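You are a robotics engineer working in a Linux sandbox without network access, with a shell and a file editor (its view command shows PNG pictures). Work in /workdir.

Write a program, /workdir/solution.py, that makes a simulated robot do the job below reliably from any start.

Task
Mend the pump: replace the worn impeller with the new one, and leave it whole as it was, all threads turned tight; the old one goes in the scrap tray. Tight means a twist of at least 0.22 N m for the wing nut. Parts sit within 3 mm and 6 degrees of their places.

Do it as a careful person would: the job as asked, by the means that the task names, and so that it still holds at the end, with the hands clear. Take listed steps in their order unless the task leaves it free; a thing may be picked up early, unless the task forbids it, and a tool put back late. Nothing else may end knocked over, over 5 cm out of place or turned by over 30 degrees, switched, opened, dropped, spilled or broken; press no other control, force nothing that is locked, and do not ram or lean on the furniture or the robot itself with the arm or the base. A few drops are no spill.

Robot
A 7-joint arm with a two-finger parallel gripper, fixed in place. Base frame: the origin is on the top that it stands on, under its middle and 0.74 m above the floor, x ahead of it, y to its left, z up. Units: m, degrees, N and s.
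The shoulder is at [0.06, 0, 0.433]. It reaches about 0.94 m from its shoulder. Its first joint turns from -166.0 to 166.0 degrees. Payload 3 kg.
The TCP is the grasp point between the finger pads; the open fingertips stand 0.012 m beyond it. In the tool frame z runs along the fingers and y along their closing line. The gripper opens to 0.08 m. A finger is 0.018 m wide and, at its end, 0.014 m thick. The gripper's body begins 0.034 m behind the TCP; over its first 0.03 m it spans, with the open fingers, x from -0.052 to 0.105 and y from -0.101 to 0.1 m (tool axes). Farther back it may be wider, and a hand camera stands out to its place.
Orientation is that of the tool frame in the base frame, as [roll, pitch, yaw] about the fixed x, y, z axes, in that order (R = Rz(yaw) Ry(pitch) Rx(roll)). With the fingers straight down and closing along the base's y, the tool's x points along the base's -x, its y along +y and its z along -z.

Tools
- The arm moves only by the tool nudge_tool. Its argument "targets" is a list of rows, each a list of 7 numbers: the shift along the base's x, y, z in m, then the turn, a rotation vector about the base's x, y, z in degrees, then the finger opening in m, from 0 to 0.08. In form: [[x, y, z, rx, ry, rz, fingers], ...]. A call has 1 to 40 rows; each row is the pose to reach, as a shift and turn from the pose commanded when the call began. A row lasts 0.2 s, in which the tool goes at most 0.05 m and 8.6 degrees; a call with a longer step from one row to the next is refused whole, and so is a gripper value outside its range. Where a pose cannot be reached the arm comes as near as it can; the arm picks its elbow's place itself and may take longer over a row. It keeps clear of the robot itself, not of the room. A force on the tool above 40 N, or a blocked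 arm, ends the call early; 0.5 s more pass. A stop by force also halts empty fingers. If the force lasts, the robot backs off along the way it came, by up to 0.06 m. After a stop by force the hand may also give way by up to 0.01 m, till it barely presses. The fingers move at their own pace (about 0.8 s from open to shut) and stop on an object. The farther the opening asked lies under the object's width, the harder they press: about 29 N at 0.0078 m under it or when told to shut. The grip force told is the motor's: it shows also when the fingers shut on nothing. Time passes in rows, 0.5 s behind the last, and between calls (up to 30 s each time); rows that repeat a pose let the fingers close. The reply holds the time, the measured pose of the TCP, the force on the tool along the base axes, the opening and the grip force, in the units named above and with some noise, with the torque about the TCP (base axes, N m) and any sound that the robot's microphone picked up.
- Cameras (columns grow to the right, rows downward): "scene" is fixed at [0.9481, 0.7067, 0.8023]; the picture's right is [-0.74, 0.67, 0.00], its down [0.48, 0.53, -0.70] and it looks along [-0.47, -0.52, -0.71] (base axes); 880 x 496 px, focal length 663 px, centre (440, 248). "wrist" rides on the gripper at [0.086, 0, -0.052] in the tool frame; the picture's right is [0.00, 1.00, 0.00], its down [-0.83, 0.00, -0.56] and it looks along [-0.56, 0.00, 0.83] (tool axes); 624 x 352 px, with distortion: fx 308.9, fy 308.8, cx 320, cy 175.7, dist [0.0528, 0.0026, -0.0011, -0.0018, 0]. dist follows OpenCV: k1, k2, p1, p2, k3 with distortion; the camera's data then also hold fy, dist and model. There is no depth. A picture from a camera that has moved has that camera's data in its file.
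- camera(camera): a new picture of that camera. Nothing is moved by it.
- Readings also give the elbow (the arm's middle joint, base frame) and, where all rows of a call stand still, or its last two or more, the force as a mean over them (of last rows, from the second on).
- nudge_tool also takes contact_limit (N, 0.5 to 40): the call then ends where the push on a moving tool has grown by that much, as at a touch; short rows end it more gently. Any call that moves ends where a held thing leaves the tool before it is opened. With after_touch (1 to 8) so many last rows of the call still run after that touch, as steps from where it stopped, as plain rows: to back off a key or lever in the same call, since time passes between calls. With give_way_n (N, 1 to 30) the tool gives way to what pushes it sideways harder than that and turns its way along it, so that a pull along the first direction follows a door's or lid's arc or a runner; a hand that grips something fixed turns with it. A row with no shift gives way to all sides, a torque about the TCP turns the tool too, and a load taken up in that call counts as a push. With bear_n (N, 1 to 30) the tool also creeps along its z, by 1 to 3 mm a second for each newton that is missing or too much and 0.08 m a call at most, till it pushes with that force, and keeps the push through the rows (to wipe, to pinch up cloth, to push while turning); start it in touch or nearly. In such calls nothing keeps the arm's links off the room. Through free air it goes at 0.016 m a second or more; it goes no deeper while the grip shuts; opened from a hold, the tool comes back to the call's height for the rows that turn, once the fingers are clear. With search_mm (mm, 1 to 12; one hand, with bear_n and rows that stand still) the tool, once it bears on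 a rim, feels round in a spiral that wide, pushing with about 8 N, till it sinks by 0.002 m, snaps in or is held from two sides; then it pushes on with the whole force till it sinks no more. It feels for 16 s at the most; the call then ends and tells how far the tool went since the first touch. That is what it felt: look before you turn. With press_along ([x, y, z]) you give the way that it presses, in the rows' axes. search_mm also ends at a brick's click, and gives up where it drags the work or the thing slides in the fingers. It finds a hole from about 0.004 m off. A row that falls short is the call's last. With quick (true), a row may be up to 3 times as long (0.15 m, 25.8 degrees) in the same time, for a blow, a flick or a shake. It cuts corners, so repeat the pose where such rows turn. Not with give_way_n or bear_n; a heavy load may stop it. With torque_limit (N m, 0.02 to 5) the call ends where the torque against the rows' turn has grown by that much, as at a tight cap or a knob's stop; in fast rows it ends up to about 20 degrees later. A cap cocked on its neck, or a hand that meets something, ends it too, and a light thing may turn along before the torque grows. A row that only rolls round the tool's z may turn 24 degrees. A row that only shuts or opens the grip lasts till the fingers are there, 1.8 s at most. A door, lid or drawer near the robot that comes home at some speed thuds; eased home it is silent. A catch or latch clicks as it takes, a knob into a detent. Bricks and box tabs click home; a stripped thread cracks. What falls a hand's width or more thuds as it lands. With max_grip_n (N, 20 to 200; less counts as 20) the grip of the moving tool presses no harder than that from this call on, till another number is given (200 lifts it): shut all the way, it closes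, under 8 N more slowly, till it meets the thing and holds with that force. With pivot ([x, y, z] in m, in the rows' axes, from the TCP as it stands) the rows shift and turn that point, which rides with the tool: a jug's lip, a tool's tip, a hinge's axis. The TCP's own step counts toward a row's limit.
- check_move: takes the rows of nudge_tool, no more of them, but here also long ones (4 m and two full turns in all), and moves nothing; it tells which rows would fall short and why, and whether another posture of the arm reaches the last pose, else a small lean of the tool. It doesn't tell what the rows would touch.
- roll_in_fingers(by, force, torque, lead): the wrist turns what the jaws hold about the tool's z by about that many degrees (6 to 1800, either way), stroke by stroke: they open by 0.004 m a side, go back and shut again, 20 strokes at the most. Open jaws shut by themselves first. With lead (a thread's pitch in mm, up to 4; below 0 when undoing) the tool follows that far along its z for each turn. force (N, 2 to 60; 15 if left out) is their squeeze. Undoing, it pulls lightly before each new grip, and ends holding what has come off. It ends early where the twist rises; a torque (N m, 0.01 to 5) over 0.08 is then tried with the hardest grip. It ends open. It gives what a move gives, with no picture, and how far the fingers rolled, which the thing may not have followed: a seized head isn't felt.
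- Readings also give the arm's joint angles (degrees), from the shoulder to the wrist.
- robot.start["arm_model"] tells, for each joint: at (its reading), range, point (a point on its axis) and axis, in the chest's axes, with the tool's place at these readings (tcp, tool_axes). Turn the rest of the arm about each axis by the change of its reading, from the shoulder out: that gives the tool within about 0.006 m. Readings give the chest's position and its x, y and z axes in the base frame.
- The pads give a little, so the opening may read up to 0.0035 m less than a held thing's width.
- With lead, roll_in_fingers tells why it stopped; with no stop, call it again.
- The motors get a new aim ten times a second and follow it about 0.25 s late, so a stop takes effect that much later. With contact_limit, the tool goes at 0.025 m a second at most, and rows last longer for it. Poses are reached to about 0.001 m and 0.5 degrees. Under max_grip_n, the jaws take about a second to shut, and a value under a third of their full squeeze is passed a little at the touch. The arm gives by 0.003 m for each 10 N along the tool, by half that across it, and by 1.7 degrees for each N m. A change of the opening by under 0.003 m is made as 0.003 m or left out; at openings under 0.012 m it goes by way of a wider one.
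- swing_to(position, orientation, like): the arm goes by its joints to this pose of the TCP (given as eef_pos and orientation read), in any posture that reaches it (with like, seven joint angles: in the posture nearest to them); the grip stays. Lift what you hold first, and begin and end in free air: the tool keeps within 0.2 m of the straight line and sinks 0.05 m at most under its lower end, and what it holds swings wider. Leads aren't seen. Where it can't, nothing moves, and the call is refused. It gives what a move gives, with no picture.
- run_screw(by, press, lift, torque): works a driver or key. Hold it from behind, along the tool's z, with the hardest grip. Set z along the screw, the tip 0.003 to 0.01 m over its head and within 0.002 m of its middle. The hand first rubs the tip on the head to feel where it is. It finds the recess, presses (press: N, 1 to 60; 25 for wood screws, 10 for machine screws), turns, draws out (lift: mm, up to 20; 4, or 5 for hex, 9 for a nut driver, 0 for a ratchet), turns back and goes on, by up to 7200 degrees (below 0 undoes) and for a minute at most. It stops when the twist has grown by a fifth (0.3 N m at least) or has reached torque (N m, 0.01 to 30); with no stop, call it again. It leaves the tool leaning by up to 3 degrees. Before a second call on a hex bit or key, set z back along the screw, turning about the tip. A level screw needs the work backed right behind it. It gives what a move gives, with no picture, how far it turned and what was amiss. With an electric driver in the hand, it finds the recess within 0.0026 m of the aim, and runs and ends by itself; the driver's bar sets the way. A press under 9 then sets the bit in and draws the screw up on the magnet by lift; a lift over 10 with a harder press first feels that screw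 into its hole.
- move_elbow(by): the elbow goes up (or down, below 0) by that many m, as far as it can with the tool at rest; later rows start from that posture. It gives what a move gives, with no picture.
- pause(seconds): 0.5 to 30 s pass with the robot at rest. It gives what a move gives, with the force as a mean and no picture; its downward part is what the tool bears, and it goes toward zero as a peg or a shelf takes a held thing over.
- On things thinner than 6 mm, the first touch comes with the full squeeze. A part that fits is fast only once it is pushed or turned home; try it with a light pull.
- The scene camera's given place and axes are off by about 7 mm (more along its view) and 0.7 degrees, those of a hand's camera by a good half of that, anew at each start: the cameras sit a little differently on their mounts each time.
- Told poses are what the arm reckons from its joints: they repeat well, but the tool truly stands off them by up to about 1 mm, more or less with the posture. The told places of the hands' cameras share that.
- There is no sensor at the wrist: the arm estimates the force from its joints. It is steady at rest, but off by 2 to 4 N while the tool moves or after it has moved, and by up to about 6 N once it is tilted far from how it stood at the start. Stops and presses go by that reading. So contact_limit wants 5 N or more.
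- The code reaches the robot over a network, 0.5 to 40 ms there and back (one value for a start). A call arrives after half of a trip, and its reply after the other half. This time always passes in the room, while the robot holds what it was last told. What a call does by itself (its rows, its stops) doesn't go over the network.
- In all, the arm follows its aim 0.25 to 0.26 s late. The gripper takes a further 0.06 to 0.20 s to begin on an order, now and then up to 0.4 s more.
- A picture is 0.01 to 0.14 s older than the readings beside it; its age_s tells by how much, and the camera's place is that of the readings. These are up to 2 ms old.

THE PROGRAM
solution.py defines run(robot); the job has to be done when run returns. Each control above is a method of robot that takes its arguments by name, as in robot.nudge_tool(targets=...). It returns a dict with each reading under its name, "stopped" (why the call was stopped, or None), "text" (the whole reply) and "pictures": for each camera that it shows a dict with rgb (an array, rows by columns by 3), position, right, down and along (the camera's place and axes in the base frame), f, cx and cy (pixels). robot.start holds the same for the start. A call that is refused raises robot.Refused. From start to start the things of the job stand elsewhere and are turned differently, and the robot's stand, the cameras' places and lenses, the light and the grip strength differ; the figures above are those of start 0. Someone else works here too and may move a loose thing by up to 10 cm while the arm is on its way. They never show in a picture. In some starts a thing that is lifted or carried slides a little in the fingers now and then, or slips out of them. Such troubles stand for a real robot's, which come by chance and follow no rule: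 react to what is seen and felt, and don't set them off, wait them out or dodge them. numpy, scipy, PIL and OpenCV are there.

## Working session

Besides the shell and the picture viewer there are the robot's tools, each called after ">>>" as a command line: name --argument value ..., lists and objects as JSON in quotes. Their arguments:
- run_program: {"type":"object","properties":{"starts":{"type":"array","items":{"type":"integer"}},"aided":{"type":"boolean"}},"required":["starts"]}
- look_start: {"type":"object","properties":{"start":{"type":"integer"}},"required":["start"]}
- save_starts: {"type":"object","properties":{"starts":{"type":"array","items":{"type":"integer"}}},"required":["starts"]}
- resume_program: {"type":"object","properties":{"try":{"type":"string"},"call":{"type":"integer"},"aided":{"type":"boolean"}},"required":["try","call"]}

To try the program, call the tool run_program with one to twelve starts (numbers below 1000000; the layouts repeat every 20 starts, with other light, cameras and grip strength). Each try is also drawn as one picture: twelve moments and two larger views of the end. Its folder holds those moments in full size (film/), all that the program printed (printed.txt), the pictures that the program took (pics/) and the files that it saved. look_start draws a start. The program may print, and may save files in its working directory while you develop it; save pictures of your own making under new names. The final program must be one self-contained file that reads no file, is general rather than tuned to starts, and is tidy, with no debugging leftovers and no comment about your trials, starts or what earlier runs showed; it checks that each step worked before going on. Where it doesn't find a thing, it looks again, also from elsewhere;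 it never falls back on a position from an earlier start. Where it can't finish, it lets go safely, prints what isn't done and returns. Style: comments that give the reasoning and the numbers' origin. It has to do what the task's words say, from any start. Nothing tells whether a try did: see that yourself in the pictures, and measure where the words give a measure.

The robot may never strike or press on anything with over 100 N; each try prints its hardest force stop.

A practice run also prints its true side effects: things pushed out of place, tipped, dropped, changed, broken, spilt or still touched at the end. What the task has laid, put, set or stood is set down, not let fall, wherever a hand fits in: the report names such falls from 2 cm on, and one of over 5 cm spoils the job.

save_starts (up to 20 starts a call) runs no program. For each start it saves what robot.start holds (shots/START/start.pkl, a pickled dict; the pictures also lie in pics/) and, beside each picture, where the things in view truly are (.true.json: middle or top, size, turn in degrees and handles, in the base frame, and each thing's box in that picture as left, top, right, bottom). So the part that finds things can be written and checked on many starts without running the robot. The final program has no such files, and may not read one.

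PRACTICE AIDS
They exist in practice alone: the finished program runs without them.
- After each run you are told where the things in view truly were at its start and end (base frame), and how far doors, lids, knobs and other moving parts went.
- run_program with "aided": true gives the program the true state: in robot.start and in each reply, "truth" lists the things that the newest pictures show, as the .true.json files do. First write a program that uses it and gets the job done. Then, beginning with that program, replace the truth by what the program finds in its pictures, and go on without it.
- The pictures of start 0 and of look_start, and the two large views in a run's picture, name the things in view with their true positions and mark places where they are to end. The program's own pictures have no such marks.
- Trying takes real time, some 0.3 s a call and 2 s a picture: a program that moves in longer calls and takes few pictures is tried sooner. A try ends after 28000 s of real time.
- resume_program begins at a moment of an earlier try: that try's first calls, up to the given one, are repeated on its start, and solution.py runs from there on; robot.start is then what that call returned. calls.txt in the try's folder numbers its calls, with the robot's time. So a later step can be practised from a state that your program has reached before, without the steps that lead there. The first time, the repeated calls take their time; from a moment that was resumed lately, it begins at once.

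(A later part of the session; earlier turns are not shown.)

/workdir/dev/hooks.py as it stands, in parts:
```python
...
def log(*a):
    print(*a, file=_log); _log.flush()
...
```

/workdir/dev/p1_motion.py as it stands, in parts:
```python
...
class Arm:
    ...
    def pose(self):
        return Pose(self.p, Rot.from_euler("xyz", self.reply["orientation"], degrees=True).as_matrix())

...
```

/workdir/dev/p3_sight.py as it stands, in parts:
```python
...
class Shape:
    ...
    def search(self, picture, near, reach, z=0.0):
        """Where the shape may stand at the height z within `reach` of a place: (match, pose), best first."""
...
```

>>> run_program --starts '[1,0]' --aided true

```text
start 1: the program ran to its end; ended at 1449 s after 1005 calls; force stops 0; side effects: none; picture: runs/013_start1/film.png
truly, at the start (base frame, m): new impeller middle [0.244, 0.119, 0.01], turned 36.0 degrees; impeller cup middle [0.48, 0.07, 0.076], turned 180.0 degrees; clamp yoke middle [0.48, 0.056, 0.105], turned 180.0 degrees; wing nut middle [0.48, 0.014, 0.109], turned -180.0 degrees; wing nut middle [0.528, 0.098, 0.109], turned -180.0 degrees; wing nut middle [0.432, 0.098, 0.109], turned -180.0 degrees; pump scrap top [0.81, 0.05, 0.004], turned 180.0 degrees; pump leaflet middle [0.611, -0.294, 0.133], turned 178.0 degrees; wire spool middle [0.418, -0.477, 0.323], turned -125.0 degrees
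truly, at the end (base frame, m): impeller cup middle [0.48, 0.07, 0.076], turned -173.0 degrees; clamp yoke middle [0.468, 0.062, 0.104], turned 120.0 degrees; wing nut middle [0.48, 0.014, 0.109], turned 157.0 degrees; wing nut middle [0.528, 0.098, 0.109], turned 168.0 degrees; wing nut middle [0.432, 0.098, 0.109], turned -9.0 degrees; worn impeller middle [0.813, 0.05, 0.014], turned -161.0 degrees; pump scrap top [0.81, 0.05, 0.004], turned -180.0 degrees; pump leaflet middle [0.611, -0.294, 0.133], turned 178.0 degrees; scrap tray middle [0.81, 0.05, 0.015], turned -180.0 degrees
The pump is mended.

start 0: the program ran to its end; ended at 755 s after 484 calls; force stops 1, the hardest at 40 N; side effects: none; picture: runs/013_start0/film.png
truly, at the start (base frame, m): new impeller middle [0.493, 0.064, 0.01], turned -174.0 degrees; impeller cup middle [0.48, 0.17, 0.076], turned 180.0 degrees; clamp yoke middle [0.48, 0.156, 0.105], turned 180.0 degrees; wing nut middle [0.48, 0.114, 0.109], turned 180.0 degrees; wing nut middle [0.529, 0.198, 0.109], turned 180.0 degrees; wing nut middle [0.432, 0.198, 0.109], turned 180.0 degrees; pump scrap top [0.81, 0.15, 0.004], turned 180.0 degrees
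truly, at the end (base frame, m): new impeller middle [0.48, 0.17, 0.076], turned 120.0 degrees; impeller cup middle [0.674, 0.125, 0.016], turned 161.0 degrees; clamp yoke middle [0.677, 0.231, 0.012], turned -173.0 degrees; wing nut middle [0.547, 0.286, 0.009], turned 24.0 degrees; wing nut middle [0.625, 0.071, 0.009], turned 76.0 degrees; wing nut middle [0.37, 0.285, 0.009], turned -40.0 degrees; worn impeller middle [0.81, 0.148, 0.014], turned 146.0 degrees; pump scrap top [0.811, 0.15, 0.004], turned 180.0 degrees; scrap tray middle [0.811, 0.15, 0.015], turned 180.0 degrees; pump leaflet middle [0.409, -0.127, 0.133], turned -167.0 degrees
Stopped: the part slipped out of the fingers. Not done: fit the cup; fit the yoke; tighten the first wing nut; tighten the second wing nut; tighten the third wing nut.
```

```bash
cd /workdir && grep -nE ">>|PIC|stopped|REFUSED|sound|heard" runs/013_start0/log.txt | grep -v "close_on ('[a-z]* wing nut', True" | cut -c1-230 | tail -75
```

```text
19:19 PIC wrist picture<survey<g<look_round
22:22 PIC wrist picture<survey<g<look_round
25:25 PIC wrist picture<survey<g<look_round
28:28 PIC wrist picture<survey<g<look_round
31:31 PIC wrist picture<survey<g<look_round
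32:   >> survey ('[480.2, 169.8, 0.0] y-0.0', 2)
33:32 PIC scene scene<look_round
34:   >> locate ('scrap tray', '[818.2, 156.4, 0.0] y-0.0')
35:   >> locate ('new impeller', '[492.4, 64.8, 0.0] y6.2')
116:100 PIC wrist picture<park<undo wing nut(625, 70, 156) y75.0 t1
118:102 162s feel_to<lower<set_down<park [625.3, 70.0, 13.2] y-83.3 l0 F [1, -2, -1] T 0.08 w14.2 j [110, 37, 20, 64] {'contact_limit': 7} stopped in row 12: the force on the tool changed by as much as was asked; the commanded pos
120:104 164s feel_to<lower<set_down<park [625.5, 69.9, 13.2] y-83.3 l0 F [1, -2, -1] T 0.12 w14.2 j [110, 37, 20, 64] {'contact_limit': 7} stopped in row 3: the force on the tool changed by as much as was asked; the commanded pose
205:176 PIC wrist picture<park<undo wing nut(625, 71, 9) y76.0 t0 wing nut(371, 284, 155) y-40.0 t0
207:178 289s feel_to<lower<set_down<park [370.6, 284.8, 13.9] y162.3 l-0 F [1, -1, 0] T 0.05 w14.2 j [135, -57, 1, -73] {'contact_limit': 7} stopped in row 12: the force on the tool changed by as much as was asked; the commanded p
209:180 291s feel_to<lower<set_down<park [370.4, 285.1, 13.9] y162.3 l-0 F [1, -2, -1] T 0.14 w14.2 j [135, -57, 1, -73] {'contact_limit': 7} stopped in row 3: the force on the tool changed by as much as was asked; the commanded p
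296:254 PIC wrist picture<park<undo wing nut(545, 286, 156) y25.0 t0 wing nut(370, 285, 9) y-40.0 t0
298:256 421s feel_to<lower<set_down<park [546.0, 284.5, 12.9] y-135.1 l0 F [1, -2, -1] T 0.09 w14.2 j [112, -31, 18, -172] {'contact_limit': 7} stopped in row 13: the force on the tool changed by as much as was asked; the commande
300:258 423s feel_to<lower<set_down<park [546.0, 284.9, 12.9] y-135.0 l-0 F [0, -1, -2] T 0.06 w14.2 j [112, -31, 18, -172] {'contact_limit': 7} stopped in row 2: the force on the tool changed by as much as was asked; the commande
311:   >> close_on ('yoke', True, '[480.2, 169.8, 93.0] y30.0', [-0.2, 0.0, 21.1])
316:273 PIC wrist picture<park<take_off_yoke clamp yoke(677, 230, 151) y-173.0 t0 wing nut(547, 286, 9) y24.0 t0
318:275 453s feel_to<lower<set_down<park [676.4, 245.7, 21.7] y67.0 l0 F [0, 0, -1] T 0.1 w23.4 j [90, 8, 30, -50] {'contact_limit': 7} stopped in row 13: the force on the tool changed by as much as was asked; the commanded pose n
320:277 456s feel_to<lower<set_down<park [675.8, 246.0, 21.6] y67.0 l0 F [0, 0, -1] T 0.04 w23.4 j [90, 8, 30, -50] {'contact_limit': 7} stopped in row 3: the force on the tool changed by as much as was asked; the commanded pose n
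336:   >> close_on ('cup', True, '[480.2, 169.8, 60.0] y-0.0', [0.2, 0.0, 27.2])
341:297 PIC wrist picture<park<take_off_cup impeller cup(675, 124, 150) y161.0 t0 clamp yoke(677, 231, 12) y-173.0 t0
343:299 489s feel_to<lower<set_down<park [675.9, 125.1, 27.1] y71.5 l0 F [2, -1, -3] T 0.19 w57.8 j [100, 8, 25, -65] {'contact_limit': 7} stopped in row 11: the force on the tool changed by as much as was asked; the commanded pos
345:301 491s feel_to<lower<set_down<park [676.0, 125.1, 27.1] y71.5 l0 F [2, -1, -2] T 0.1 w57.8 j [100, 8, 25, -65] {'contact_limit': 7} stopped in row 3: the force on the tool changed by as much as was asked; the commanded pose 
352:308 PIC wrist picture<scrap_worn impeller cup(676, 125, 16) y161.0 t0 worn impelle(480, 170, 76) y180.0 t0
356:312 PIC wrist picture<scrap_worn
367:   >> close_on ('worn impeller', True, '[480.2, 169.8, 66.0] y-0.0', [-0.4, 0.0, 17.0])
372:327 PIC wrist picture<scrap_worn worn impelle(819, 156, 194) y147.0 t0
375:330 PIC wrist picture<scrap_worn worn impelle(810, 148, 193) y146.0 t0
377:332 533s feel_to<lower<set_down<scrap_worn [810.9, 147.8, 20.9] y56.4 l-0 F [0, -1, -1] T 0.05 w44.9 j [47, 10, 51, -48] {'contact_limit': 7} stopped in row 13: the force on the tool changed by as much as was asked; the comman
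379:334 535s feel_to<lower<set_down<scrap_worn [810.2, 147.5, 21.1] y56.4 l-0 F [-1, -1, -1] T 0.05 w44.9 j [47, 10, 51, -49] {'contact_limit': 7} stopped in row 3: the force on the tool changed by as much as was asked; the comman
387:342 PIC wrist picture<watch<g<take pump scrap(811, 150, 4) y180.0 tNone scrap tray(811, 150, 15) y180.0 t0
388:   >> watch ('new impeller', True, '[492.7, 63.7, 0.0] y5.9')
395:   >> close_on ('new impeller', False, '[492.7, 63.7, 0.0] y5.9', [-9.8, 0.0, 21.5])
400:353 PIC wrist picture<park<take<fit new impeller(489, 52, 147) y-118.0 t1
402:355 568s feel_to<lower<set_down<park [489.9, 49.1, 23.4] y-53.4 l24 F [1, -1, 0] T 0.04 w41.6 j [127, 52, 34, 10] {'contact_limit': 7} stopped in row 12: the force on the tool changed by as much as was asked; the commanded pos
404:357 570s feel_to<lower<set_down<park [489.9, 49.3, 23.3] y-53.3 l24 F [0, -1, 1] T 0.12 w41.6 j [127, 52, 34, 10] {'contact_limit': 7} stopped in row 3: the force on the tool changed by as much as was asked; the commanded pose
412:365 PIC wrist picture<watch<g<take new impeller(489, 51, 10) y-118.0 t0
413:   >> watch ('new impeller', True, '[489.1, 50.9, -0.0] y62.0')
420:   >> close_on ('new impeller', False, '[489.1, 50.9, -0.0] y62.0', [0.0, 0.0, 23.1])
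424:375 PIC wrist picture<park<take<fit new impeller(492, 49, 148) y-95.0 t0 worn impelle(810, 148, 14) y146.0 t0
426:377 597s feel_to<lower<set_down<park [490.5, 49.9, 22.8] y-38.0 l-0 F [2, -1, 1] T -0.02 w40.3 j [138, 30, 0, 20] {'contact_limit': 7} stopped in row 12: the force on the tool changed by as much as was asked; the commanded pos
428:379 600s feel_to<lower<set_down<park [490.5, 50.0, 22.7] y-38.0 l-0 F [2, -2, 0] T 0.07 w40.3 j [138, 30, 0, 20] {'contact_limit': 7} stopped in row 3: the force on the tool changed by as much as was asked; the commanded pose 
435:386 PIC wrist picture<watch<g<take new impeller(493, 49, 10) y-96.0 t0
436:   >> watch ('new impeller', False, '[493.2, 48.4, -0.0] y84.3')
440:390 PIC wrist picture<watch<g<take
441:   >> watch ('new impeller', True, '[493.4, 48.5, -0.0] y84.3')
446:   >> close_on ('new impeller', True, '[493.4, 48.5, -0.0] y84.3', [-0.3, 0.0, 23.4])
450:398 PIC wrist picture<park<take<fit new impeller(490, 50, 147) y-84.0 t0
452:400 628s feel_to<lower<set_down<park [489.5, 49.6, 23.4] y-38.5 l-0 F [0, -1, 1] T 0.1 w43.9 j [138, 31, 0, 19] {'contact_limit': 7} stopped in row 12: the force on the tool changed by as much as was asked; the commanded pose 
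454:402 631s feel_to<lower<set_down<park [489.6, 49.6, 23.4] y-38.5 l-0 F [1, -2, 0] T 0.0 w43.9 j [138, 31, 0, 19] {'contact_limit': 7} stopped in row 3: the force on the tool changed by as much as was asked; the commanded pose n
462:410 PIC wrist picture<watch<g<take new impeller(490, 50, 10) y-84.0 t0
463:   >> watch ('new impeller', True, '[489.8, 49.7, 0.0] y95.8')
469:   >> close_on ('new impeller', True, '[489.8, 49.7, 0.0] y95.8', [0.2, 0.0, 23.5])
473:419 PIC wrist picture<park<take<fit new impeller(489, 50, 147) y-76.0 t0
475:421 657s feel_to<lower<set_down<park [490.0, 49.5, 23.5] y-38.4 l-0 F [1, 0, 0] T 0.12 w44.6 j [138, 32, 0, 18] {'contact_limit': 7} stopped in row 12: the force on the tool changed by as much as was asked; the commanded pose 
477:423 659s feel_to<lower<set_down<park [490.0, 49.5, 23.5] y-38.3 l-0 F [1, 0, 0] T 0.12 w44.6 j [138, 32, 0, 18] {'contact_limit': 7} stopped in row 2: the force on the tool changed by as much as was asked; the commanded pose n
485:431 PIC wrist picture<watch<g<take new impeller(490, 50, 10) y-76.0 t0
486:   >> watch ('new impeller', True, '[489.6, 50.3, 0.0] y103.9')
490:435 PIC wrist picture<watch<g<take
491:   >> watch ('new impeller', True, '[489.8, 49.7, 0.0] y103.8')
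495:   >> close_on ('new impeller', True, '[489.7, 50.0, 0.0] y103.9', [-0.1, 0.0, 16.9])
502:445 701s feel_to<lower<insert<fit [479.9, 169.7, 92.4] y149.7 l0 F [1, -2, 0] T 0.12 w44.9 j [141, -23, 9, -109] {'contact_limit': 7} stopped in row 15: the force on the tool changed by as much as was asked; the commanded pose
504:447 704s feel_to<lower<insert<fit [479.9, 169.7, 92.3] y149.6 l0 F [2, -1, -1] T 0.13 w44.9 j [141, -23, 9, -109] {'contact_limit': 7} stopped in row 3: the force on the tool changed by as much as was asked; the commanded pose
518:461 720s feel_to<lower<height_error<g [479.7, 169.9, 98.3] y149.7 l0 F [1, -2, 1] T 0.04 w16.2 j [141, -24, 10, -109] {'contact_limit': 7} stops so far: 1, the hardest at 40 N stopped in row 8: the force on the tool passed its
519:462 721s feel_to<lower<height_error<g [479.5, 170.0, 98.3] y149.7 l0 F [1, -1, 0] T 0.06 w16.2 j [141, -24, 10, -109] {'contact_limit': 7} stops so far: 1, the hardest at 40 N stopped in row 2: the force on the tool changed by
523:   >> height_error ('new impeller', np.float64(0.2))
528:470 PIC wrist picture<watch<g<take new impeller(480, 170, 76) y120.0 t0
529:   >> watch ('cup', True, '[676.5, 124.8, 0.0] y-18.9')
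533:474 PIC wrist picture<watch<g<take
534:   >> watch ('cup', True, '[675.7, 124.8, 0.0] y-18.9')
541:   >> close_on ('cup', True, '[676.2, 124.8, 0.0] y-18.9', [0.0, 0.0, 28.3])
542:481 751s rise<travel<go<insert [675.3, 124.6, 117.4] y-169.0 l0 F [1, -2, -2] T 0.15 w0.0 j [107, -8, 30, -174]  stops so far: 1, the hardest at 40 N stopped in row 4: the held thing left the tool; the commanded pose is now th
```

```bash
cd /workdir && tail -32 runs/013_start0/log.txt | cut -c1-330
```

```text
457 715s jaws<let_go<fit [480.3, 169.7, 82.8] y149.7 l0 F [1, -1, -1] T 0.08 w60.1 j [140, -24, 8, -109] 
458 716s rise<let_go<fit [479.8, 169.6, 132.7] y149.7 l0 F [2, -1, 0] T 0.01 w60.1 j [143, -20, 14, -112] 
459 717s jaws<height_error<g<fit [479.8, 169.5, 132.5] y149.7 l0 F [2, -1, 0] T 0.0 w16.2 j [143, -20, 14, -112] 
460 718s height_error<g<fit [480.1, 169.3, 110.3] y149.7 l0 F [0, -2, -1] T 0.12 w16.2 j [142, -23, 11, -110] 
461 720s feel_to<lower<height_error<g [479.7, 169.9, 98.3] y149.7 l0 F [1, -2, 1] T 0.04 w16.2 j [141, -24, 10, -109] {'contact_limit': 7} stops so far: 1, the hardest at 40 N stopped in row 8: the force on the tool passed its limit at 40 N (the readings are from after the stop); the commanded pose is now the measured one
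462 721s feel_to<lower<height_error<g [479.5, 170.0, 98.3] y149.7 l0 F [1, -1, 0] T 0.06 w16.2 j [141, -24, 10, -109] {'contact_limit': 7} stops so far: 1, the hardest at 40 N stopped in row 2: the force on the tool changed by as much as was asked; the commanded pose now lies on the row's line, as far along as the tool got
463 722s press<height_error<g<fit [479.6, 170.0, 98.2] y149.7 l0 F [-3, -4, 18] T 0.1 w16.2 j [141, -24, 10, -109]  stops so far: 1, the hardest at 40 N
464 723s press<height_error<g<fit [479.3, 170.0, 98.2] y149.7 l0 F [1, -1, 0] T 0.06 w16.2 j [141, -24, 10, -109]  stops so far: 1, the hardest at 40 N
465 724s rise<height_error<g<fit [479.7, 170.0, 127.9] y149.7 l0 F [2, -1, -2] T 0.17 w16.2 j [143, -22, 13, -111]  stops so far: 1, the hardest at 40 N
   >> height_error ('new impeller', np.float64(0.2))
466 726s jaws<take<fit [479.9, 169.9, 127.7] y149.7 l0 F [2, -1, -2] T 0.12 w79.9 j [143, -22, 13, -111]  stops so far: 1, the hardest at 40 N
467 726s rise<travel<go<watch [479.5, 169.7, 159.7] y149.7 l0 F [1, -2, -1] T -0.03 w79.9 j [145, -18, 17, -114]  stops so far: 1, the hardest at 40 N
468 731s travel<go<watch<g [676.2, 125.6, 160.3] y11.0 l0 F [0, -2, -1] T -0.04 w79.9 j [108, 11, 35, -6]  stops so far: 1, the hardest at 40 N
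469 732s travel<go<watch<g [675.9, 124.5, 78.1] y11.2 l0 F [0, -1, 0] T 0.12 w79.9 j [104, 12, 28, -7]  stops so far: 1, the hardest at 40 N
470 PIC wrist picture<watch<g<take new impeller(480, 170, 76) y120.0 t0
   >> watch ('cup', True, '[676.5, 124.8, 0.0] y-18.9')
471 738s travel<go<watch<g [676.1, 124.9, 77.9] y-168.8 l0 F [1, -2, -1] T 0.02 w79.9 j [102, -36, 33, -157]  stops so far: 1, the hardest at 40 N
472 739s travel<go<watch<g [676.4, 125.3, 78.4] y-169.1 l0 F [1, -1, -2] T 0.04 w79.9 j [104, -10, 27, -173] {'by': 0.2} out of reach, approached as far as the arm can: row 1 stops so far: 1, the hardest at 40 N
473 740s travel<go<watch<g [675.7, 124.3, 78.4] y-169.1 l-0 F [1, -2, -1] T -0.02 w79.9 j [104, -10, 28, -172]  stops so far: 1, the hardest at 40 N
474 PIC wrist picture<watch<g<take
   >> watch ('cup', True, '[675.7, 124.8, 0.0] y-18.9')
475 741s jaws<take<fit [675.9, 124.3, 77.2] y-168.6 l-0 F [0, -1, -1] T 0.07 w74.9 j [104, -10, 28, -173]  stops so far: 1, the hardest at 40 N
476 745s feel_to<take<fit [676.0, 125.0, 28.4] y-169.0 l0 F [-1, -2, -2] T 0.08 w74.9 j [100, -10, 24, -173] {'contact_limit': 7} stops so far: 1, the hardest at 40 N
477 746s settle<take<fit [676.0, 125.0, 28.4] y-169.0 l0 F [-1, -1, -2] T 0.09 w74.9 j [100, -10, 24, -173]  stops so far: 1, the hardest at 40 N
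478 747s settle<take<fit [676.7, 124.5, 27.4] y-169.0 l-0 F [0, -1, -2] T 0.19 w74.9 j [100, -10, 25, -172]  stops so far: 1, the hardest at 40 N
479 748s settle<take<fit [676.0, 125.0, 28.3] y-169.0 l0 F [0, -2, -1] T 0.14 w74.9 j [100, -10, 24, -173]  stops so far: 1, the hardest at 40 N
480 749s jaws<close_on<g<take [676.0, 125.0, 28.3] y-169.0 l0 F [0, -2, 0] T 0.15 w57.8 j [100, -10, 24, -173]  stops so far: 1, the hardest at 40 N
   >> close_on ('cup', True, '[676.2, 124.8, 0.0] y-18.9', [0.0, 0.0, 28.3])
481 751s rise<travel<go<insert [675.3, 124.6, 117.4] y-169.0 l0 F [1, -2, -2] T 0.15 w0.0 j [107, -8, 30, -174]  stops so far: 1, the hardest at 40 N stopped in row 4: the held thing left the tool; the commanded pose is now the measured one
482 752s rise<travel<go<insert [675.4, 124.6, 117.4] y-169.0 l0 F [1, -2, -2] T 0.1 w0.0 j [107, -8, 30, -174] {'seconds': 0.8} stops so far: 1, the hardest at 40 N
483 753s jaws<stand_back [675.4, 124.6, 117.3] y-169.0 l0 F [1, -2, -2] T 0.07 w20.1 j [107, -8, 30, -174]  stops so far: 1, the hardest at 40 N
484 754s rise<stand_back [675.5, 124.7, 250.4] y-169.0 l0 F [1, -1, -1] T -0.08 w20.1 j [109, -6, 43, -175]  stops so far: 1, the hardest at 40 N
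```

View /workdir/runs/013_start0/film.png

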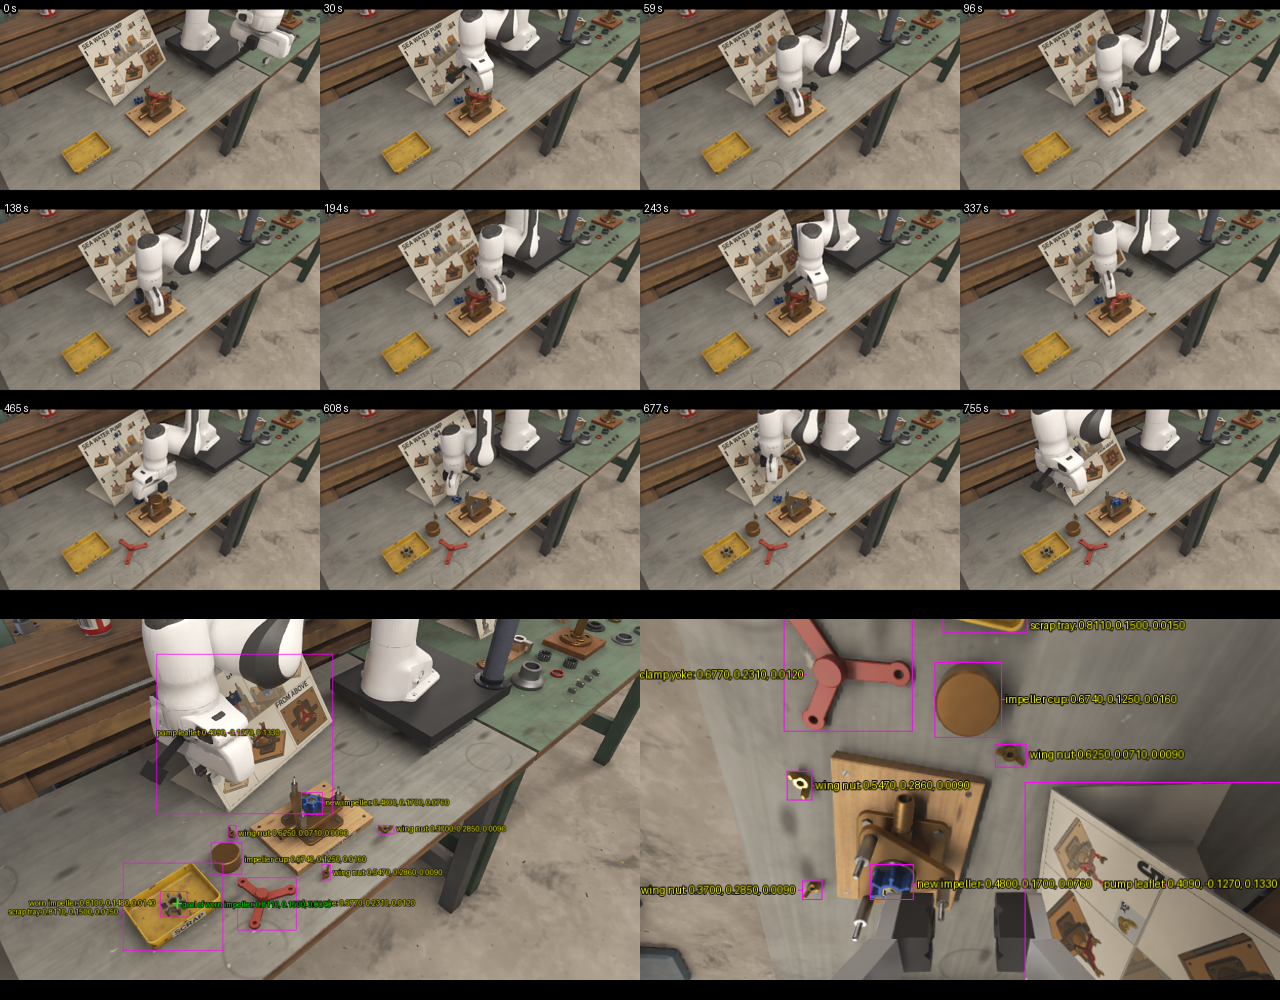

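```bash
cd /workdir && cat > dev/lg.py <<'E'
import sys,re
# lg.py run from to : compact view of a log
run,a,b=sys.argv[1],int(sys.argv[2]),int(sys.argv[3]); pat=sys.argv[4] if len(sys.argv)>4 else None
n=0
for l in open(f'/workdir/runs/{run}/log.txt'):
    m=re.match(r'(\d+) ',l)
    if m: n=int(m.group(1))
    if not a<=n<=b: continue
    l=l.rstrip()
    l=re.sub(r'stops so far: \d+, the hardest at \d+ N','',l); l=re.sub(r'; the commanded pose.*?(got|one)','',l)
    l=l.replace('the force on the tool changed by as much as was asked','TOUCH').replace('stopped in row ','@').replace('<g<','<').replace("{'contact_limit': 7}",'').replace('np.float64','').replace('the torque grew by the amount asked','TORQUE').replace('wrist picture<','')
    if pat and not re.search(pat,l): continue
    print(l[:int(sys.argv[5]) if len(sys.argv)>5 else 210])
E
python dev/lg.py 013_start1 290 2000 ">>|PIC|insert|start_thread|TORQUE|sound|left" | grep -v "close_on ('[a-z]* wing nut', True.*1[34]\.[0-9]\])$" | grep -v "travel" | head -150
```

```text
   >> close_on ('cup', True, '[480.3, 69.8, 60.0] y0.1', [0.3, 0.0, 28.2])
311 PIC park<take_off_cup impeller cup(679, 155, 145) y-177.0 t0 clamp yoke(648, -88, 12) y154.0 t0
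323 PIC scrap_worn impeller cup(681, 155, 16) y-177.0 t0 worn impelle(480, 70, 76) y180.0 t0
327 PIC scrap_worn
   >> close_on ('worn impeller', True, '[480.3, 69.8, 66.0] y0.1', [0.6, 0.0, 17.1])
344 PIC scrap_worn worn impelle(814, 51, 189) y-161.0 t0
357 PIC watch<take pump scrap(810, 50, 4) y-180.0 tNone
   >> watch ('new impeller', False, '[245.0, 118.8, -0.0] y36.9')
362 PIC watch<take
   >> watch ('new impeller', True, '[244.6, 119.1, 0.0] y36.4')
   >> close_on ('new impeller', False, '[244.5, 119.1, 0.0] y36.4', [-9.1, 0.0, 21.2])
372 PIC park<take<fit new impeller(770, -60, 148) y-67.0 t1 worn impelle(813, 50, 14) y-161.0 t0 scrap tray(810, 50, 15) y-180.0 t0
384 PIC watch<take new impeller(771, -60, 10) y-66.0 t0
   >> watch ('new impeller', True, '[771.1, -59.5, -0.0] y-66.3')
387 PIC watch<take
   >> watch ('new impeller', True, '[771.6, -60.1, -0.0] y-66.2')
   >> close_on ('new impeller', True, '[771.3, -59.8, -0.0] y-66.2', [0.3, 0.0, 17.2])
394 615s settle<insert<fit [480.8, 70.3, 119.2] y29.4 l-0 F [0, 0, 0] T 0.1 w44.9 j [148, 13, 9, -30]
395 616s settle<insert<fit [480.9, 70.5, 119.1] y30.0 l0 F [0, -1, -1] T 0.1 w44.9 j [148, 13, 9, -30]
396 617s settle<insert<fit [479.8, 69.8, 119.2] y29.9 l-0 F [1, 0, -1] T 0.17 w44.9 j [148, 13, 8, -30]
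397 620s feel_to<lower<insert<fit [480.7, 70.3, 100.8] y29.9 l-0 F [0, 0, 0] T 0.06 w44.9 j [147, 13, 6, -30]  @12: TOUCH
398 621s feel_to<lower<insert<fit [480.7, 70.2, 100.8] y30.0 l-0 F [1, 1, 0] T 0.06 w44.9 j [147, 13, 6, -30] {'seconds': 0.8}
399 623s feel_to<lower<insert<fit [480.7, 70.3, 90.8] y30.0 l-0 F [2, 3, -1] T 0.13 w44.9 j [146, 13, 4, -31]  @8: TOUCH
400 624s feel_to<lower<insert<fit [480.7, 70.3, 90.8] y30.0 l-0 F [2, 3, -1] T 0.12 w44.9 j [146, 13, 4, -31] {'seconds': 0.8}
401 626s feel_to<lower<insert<fit [480.7, 70.3, 84.3] y30.1 l-1 F [1, -1, 0] T 0.14 w44.9 j [146, 13, 3, -31]  @7: TOUCH
402 628s feel_to<lower<insert<fit [480.7, 70.3, 84.3] y30.0 l-1 F [1, -1, 0] T 0.15 w44.9 j [146, 13, 3, -31] {'seconds': 0.8}
403 628s feel_to<lower<insert<fit [480.7, 70.5, 83.2] y30.0 l-1 F [1, -1, -1] T 0.1 w44.9 j [146, 13, 3, -31]  @2: TOUCH
404 630s feel_to<lower<insert<fit [480.7, 70.5, 83.2] y30.0 l-1 F [1, -1, -1] T 0.04 w44.9 j [146, 13, 3, -31] {'seconds': 0.8}
405 631s press<insert<fit [480.7, 70.5, 83.1] y30.0 l-1 F [-3, -1, 10] T 0.08 w44.9 j [146, 13, 3, -31]
406 632s press<insert<fit [480.7, 70.5, 83.1] y30.0 l-1 F [1, -1, 0] T 0.09 w44.9 j [146, 13, 3, -31]
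   >> height_error ('new impeller', (0.4))
420 PIC watch<take new impeller(480, 70, 76) y0.0 t0
   >> watch ('cup', True, '[680.7, 155.3, 0.0] y-0.5')
423 PIC watch<take
   >> watch ('cup', True, '[681.8, 155.3, -0.0] y-0.5')
   >> close_on ('cup', True, '[681.3, 155.2, -0.0] y-0.5', [0.1, 0.0, 27.6])
430 670s settle<insert<fit [480.6, 70.0, 123.7] y29.9 l0 F [2, -1, -2] T -0.02 w57.3 j [147, 22, 11, -37]
431 674s feel_to<lower<insert<fit [480.4, 70.4, 87.7] y29.9 l0 F [1, -1, -1] T -0.01 w57.3 j [145, 25, 6, -39]  @21: TOUCH
432 676s feel_to<lower<insert<fit [480.5, 70.4, 87.8] y29.9 l0 F [2, -1, -2] T -0.02 w57.3 j [145, 25, 6, -39] {'seconds': 0.8}
433 677s feel_to<lower<insert<fit [480.4, 70.5, 87.7] y29.9 l0 F [1, -1, -2] T 0.02 w57.3 j [145, 25, 6, -39]  @3: TOUCH
434 678s feel_to<lower<insert<fit [480.4, 70.5, 87.8] y29.9 l0 F [1, -1, -2] T 0.02 w57.3 j [145, 25, 6, -39] {'seconds': 0.8}
435 679s press<insert<fit [480.6, 70.3, 87.7] y29.9 l0 F [-2, 0, 8] T 0.0 w57.3 j [145, 25, 6, -39]
436 680s press<insert<fit [480.4, 70.2, 87.7] y29.9 l0 F [0, -1, -2] T 0.02 w57.3 j [145, 25, 6, -39]
   >> height_error ('cup', (0.7))
450 PIC watch<take impeller cup(480, 70, 76) y-173.0 t0
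   >> watch ('yoke', True, '[654.6, -75.3, -0.0] y3.6')
454 PIC watch<take
   >> watch ('yoke', True, '[655.5, -75.4, -0.0] y3.6')
   >> close_on ('yoke', True, '[655.0, -75.4, -0.0] y3.6', [-0.1, 0.0, 21.4])
461 723s feel_to<lower<insert<fit [480.8, 70.0, 113.6] y-30.0 l-0 F [0, -1, -1] T 0.2 w23.1 j [147, 19, 8, 25]  @21: TOUCH
462 724s feel_to<lower<insert<fit [480.7, 70.0, 113.6] y-30.0 l-0 F [0, -1, -1] T 0.19 w23.1 j [147, 19, 8, 25] {'seconds': 0.8}
463 726s feel_to<lower<insert<fit [480.7, 69.7, 113.6] y-30.0 l-0 F [1, 0, 3] T 0.19 w23.1 j [147, 19, 8, 24] 
464 727s press<insert<fit [481.0, 69.7, 113.5] y-30.0 l-0 F [-4, -1, 15] T 0.15 w23.1 j [147, 19, 8, 24]
465 728s press<insert<fit [480.8, 69.3, 113.7] y-30.0 l-0 F [0, -1, 4] T 0.16 w23.1 j [147, 19, 8, 24]
   >> height_error ('yoke', (-0.1))
478 PIC watch<take clamp yoke(468, 62, 104) y120.0 t0
   >> watch ('first wing nut', True, '[685.4, 70.5, 0.0] y120.3')
481 PIC watch<take
   >> watch ('first wing nut', True, '[686.8, 69.3, 0.0] y120.6')
491 773s settle<start_thread<do_up [528.4, 96.9, 136.7] y-167.9 l-0 F [1, 0, 1] T -0.16 w14.1 j [138, -24, 18, -162]
492 774s settle<start_thread<do_up [528.9, 98.8, 135.6] y-168.5 l0 F [1, 0, 0] T 0.05 w14.1 j [138, -25, 18, -161]
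493 774s settle<start_thread<do_up [528.6, 97.8, 135.8] y-167.9 l-0 F [0, 0, 1] T -0.04 w14.1 j [138, -24, 18, -162]
494 777s feel_to<lower<start_thread<do_up [528.1, 98.0, 121.0] y-167.9 l-0 F [0, -1, 1] T 0.09 w14.1 j [137, -26, 16, -161]  @10: TOUCH
495 778s feel_to<lower<start_thread<do_up [528.1, 98.0, 121.0] y-167.9 l-0 F [-1, 1, 1] T 0.11 w14.1 j [137, -26, 16, -161] {'seconds': 0.8}
496 779s feel_to<lower<start_thread<do_up [528.2, 98.0, 121.0] y-168.2 l-0 F [0, 0, 1] T -0.03 w14.1 j [137, -26, 17, -161]  @3: TOUCH
497 781s feel_to<lower<start_thread<do_up [528.1, 98.1, 121.1] y-168.2 l-0 F [1, -1, 1] T -0.01 w14.1 j [137, -26, 17, -160] {'seconds': 0.8}
498 781s start_thread<do_up [528.1, 98.1, 121.1] y-168.1 l-0 F [1, -1, 3] T 0.0 w14.1 j [137, -26, 17, -160]
499 786s roll<start_thread<do_up [528.5, 98.0, 120.5] y-33.1 l-0 F [-1, 0, 6] T 0.01 w13.9 j [137, 37, 18, 17] {'torque_limit': 0.3}
500 786s start_thread<do_up [528.5, 98.0, 120.5] y-33.2 l-0 F [1, 0, 0] T 0.03 w13.9 j [137, 37, 18, 17]
501 787s lifts<start_thread<do_up [528.5, 98.0, 120.6] y-33.2 l-0 F [4, 1, -8] T 0.03 w13.9 j [137, 37, 18, 17]
502 788s lifts<start_thread<do_up [528.5, 98.0, 120.6] y-33.2 l-0 F [1, 0, 0] T 0.02 w13.9 j [137, 37, 18, 17]
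514 804s roll<run_down<do_up [528.7, 97.6, 114.4] y126.1 l-0 F [0, 0, 0] T 0.04 w14.1 j [138, -9, 14, -107] {'torque_limit': 0.28} @3: TORQUE
   >> twist -0.022
   >> twist 0.142
   >> twist -0.113
   >> twist 0.065
   >> twist 0.132
   >> close_on ('first wing nut', True, '[686.2, 69.7, 0.0] y169.4', [148.5, 0.0, 112.6])
   >> close_on ('first wing nut', True, '[686.2, 69.7, 0.0] y169.3', [148.2, 0.0, 112.6])
   >> close_on ('first wing nut', True, '[686.2, 69.7, 0.0] y169.5', [148.2, 0.0, 112.9])
   >> close_on ('first wing nut', True, '[686.2, 69.7, 0.0] y168.8', [147.4, 0.0, 112.3])
   >> close_on ('first wing nut', True, '[686.2, 69.7, 0.0] y169.5', [148.4, 0.0, 112.4])
   >> close_on ('first wing nut', True, '[686.2, 69.7, 0.0] y170.0', [149.2, 0.0, 112.8])
615 942s roll<run_down<do_up [528.3, 97.9, 114.4] y137.5 l-0 F [1, -1, -1] T 0.07 w14.7 j [138, -12, 15, -116] {'torque_limit': 0.28} @2: TORQUE
   >> twist 0.7
   >> twist 1.427
   >> run_down ('first wing nut', 5.35)
635 PIC watch<take wing nut(528, 98, 109) y168.0 t0
   >> watch ('second wing nut', True, '[536.1, -101.1, 0.0] y102.9')
639 PIC watch<take
   >> watch ('second wing nut', True, '[535.4, -100.0, 0.0] y102.4')
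647 986s settle<start_thread<do_up [431.3, 97.9, 136.7] y-165.4 l-0 F [1, -1, 0] T 0.1 w14.1 j [155, -29, 9, -158]
648 987s settle<start_thread<do_up [431.1, 98.0, 135.5] y-165.4 l0 F [1, -1, 0] T -0.06 w14.1 j [155, -29, 8, -157]
649 988s settle<start_thread<do_up [432.0, 97.3, 136.6] y-164.9 l-0 F [1, 1, -1] T -0.02 w14.1 j [155, -29, 9, -158]
650 991s feel_to<lower<start_thread<do_up [431.3, 97.9, 120.1] y-164.8 l-0 F [-2, 2, 0] T -0.02 w14.1 j [154, -33, 7, -155]  @10: TOUCH
651 992s feel_to<lower<start_thread<do_up [431.3, 97.9, 120.1] y-164.8 l-0 F [-2, 2, 1] T -0.03 w14.1 j [154, -33, 7, -155] {'seconds': 0.8}
652 993s feel_to<lower<start_thread<do_up [431.3, 97.9, 120.1] y-164.8 l-0 F [0, 0, 1] T -0.17 w14.1 j [154, -33, 6, -155]  @3: TOUCH
653 994s feel_to<lower<start_thread<do_up [431.3, 97.9, 120.1] y-164.8 l-0 F [0, 1, 1] T -0.17 w14.1 j [154, -33, 7, -155] {'seconds': 0.8}
654 995s start_thread<do_up [431.3, 97.9, 120.1] y-164.8 l-0 F [0, 0, 4] T -0.17 w14.1 j [154, -33, 6, -155]
655 1002s roll<start_thread<do_up [431.5, 98.0, 119.4] y-30.2 l-0 F [0, 1, 4] T 0.07 w14.1 j [152, 47, 9, 9] {'torque_limit': 0.3}
656 1002s start_thread<do_up [431.5, 98.0, 119.4] y-30.2 l-0 F [0, 1, 1] T 0.03 w14.1 j [152, 47, 9, 9]
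657 1003s lifts<start_thread<do_up [431.5, 98.0, 119.5] y-30.1 l-0 F [2, 1, -10] T 0.03 w14.1 j [152, 47, 9, 9]
658 1004s lifts<start_thread<do_up [431.5, 98.0, 119.4] y-30.1 l-0 F [0, 0, 0] T 0.03 w14.1 j [152, 47, 9, 9]
   >> close_on ('second wing nut', True, '[535.6, -100.3, 0.0] y172.4', [189.4, 0.0, 115.7])
   >> close_on ('second wing nut', True, '[535.6, -100.3, 0.0] y171.8', [190.2, 0.0, 115.2])
718 1095s roll<run_down<do_up [431.4, 98.2, 113.7] y91.5 l0 F [-1, 0, -1] T 0.12 w14.3 j [155, 1, 4, -77] {'torque_limit': 0.28} @7: TORQUE
   >> twist -0.095
   >> twist 0.06
   >> twist -0.142
   >> twist 0.098
   >> twist 0.062
764 1149s roll<run_down<do_up [431.3, 98.1, 113.9] y-20.3 l0 F [2, 0, 0] T -0.21 w14.3 j [152, 43, 7, 2] {'torque_limit': 0.28} @19: TORQUE
   >> twist 0.142
   >> twist 0.123
   >> twist 0.143
   >> twist 0.183
   >> twist 0.463
   >> twist 0.94
   >> run_down ('second wing nut', 5.3)
812 PIC watch<take wing nut(432, 98, 109) y-9.0 t0
   >> watch ('third wing nut', True, '[470.5, -99.7, 0.0] y115.7')
817 PIC watch<take
   >> watch ('third wing nut', True, '[471.3, -100.7, -0.0] y115.6')
827 1230s settle<start_thread<do_up [480.9, 13.6, 135.9] y-178.2 l-0 F [1, 0, 0] T -0.04 w14.1 j [149, -23, 12, -162]
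828 1230s settle<start_thread<do_up [479.4, 13.8, 135.9] y-177.7 l0 F [0, 1, 0] T -0.02 w14.1 j [149, -24, 11, -162]
829 1231s settle<start_thread<do_up [480.5, 14.7, 135.8] y-178.2 l-0 F [1, 1, 0] T -0.11 w14.1 j [149, -24, 12, -162]
830 1234s feel_to<lower<start_thread<do_up [479.9, 13.9, 120.8] y-178.2 l-0 F [0, 0, 1] T -0.03 w14.1 j [148, -26, 10, -160]  @10: TOUCH
831 1235s feel_to<lower<start_thread<do_up [479.9, 13.9, 120.8] y-178.2 l-0 F [0, 0, 1] T -0.03 w14.1 j [148, -26, 10, -160] {'seconds': 0.8}
832 1236s feel_to<lower<start_thread<do_up [479.9, 13.9, 120.8] y-178.2 l-0 F [0, 0, 2] T -0.03 w14.1 j [148, -26, 10, -160]  @2: TOUCH
833 1237s feel_to<lower<start_thread<do_up [479.9, 13.9, 120.8] y-178.2 l-0 F [0, 0, 1] T -0.03 w14.1 j [148, -26, 10, -160] {'seconds': 0.8}
834 1238s start_thread<do_up [479.9, 13.9, 120.8] y-178.2 l-0 F [-1, 0, 4] T -0.03 w14.1 j [148, -26, 10, -160]
835 1242s roll<start_thread<do_up [479.8, 14.2, 120.0] y-43.3 l-0 F [-3, 3, 5] T 0.2 w14.1 j [146, 45, 13, 11] {'torque_limit': 0.3}
836 1242s start_thread<do_up [479.8, 14.2, 120.0] y-43.3 l-0 F [0, 1, 1] T 0.15 w14.1 j [146, 45, 13, 11]
837 1243s lifts<start_thread<do_up [479.8, 14.2, 120.1] y-43.2 l-0 F [3, 1, -9] T 0.15 w14.1 j [146, 45, 13, 11]
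838 1244s lifts<start_thread<do_up [479.8, 14.2, 120.0] y-43.2 l-0 F [0, 1, 1] T 0.16 w14.1 j [146, 45, 13, 11]
   >> close_on ('third wing nut', True, '[471.0, -100.3, -0.0] y159.3', [70.8, 0.0, 115.2])
   >> close_on ('third wing nut', True, '[471.0, -100.3, -0.0] y159.7', [70.1, 0.0, 115.8])
   >> close_on ('third wing nut', True, '[471.0, -100.3, -0.0] y159.9', [70.1, 0.0, 115.1])
874 1296s roll<run_down<do_up [479.9, 13.5, 114.4] y78.7 l0 F [0, 1, -1] T -0.02 w14.3 j [149, 8, 8, -82] {'torque_limit': 0.28} @4: TORQUE
   >> twist -0.092
   >> twist -0.012
   >> twist 0.018
   >> twist 0.017
   >> twist -0.093
   >> close_on ('third wing nut', True, '[471.0, -100.3, -0.0] y159.3', [71.3, 0.0, 115.2])
931 1362s roll<run_down<do_up [479.6, 13.8, 114.1] y14.0 l0 F [0, 1, -1] T 0.03 w14.3 j [147, 31, 10, -35] {'torque_limit': 0.28} @6: TORQUE
   >> twist -0.083
   >> twist -0.137
   >> twist -0.137
   >> twist -0.09
```

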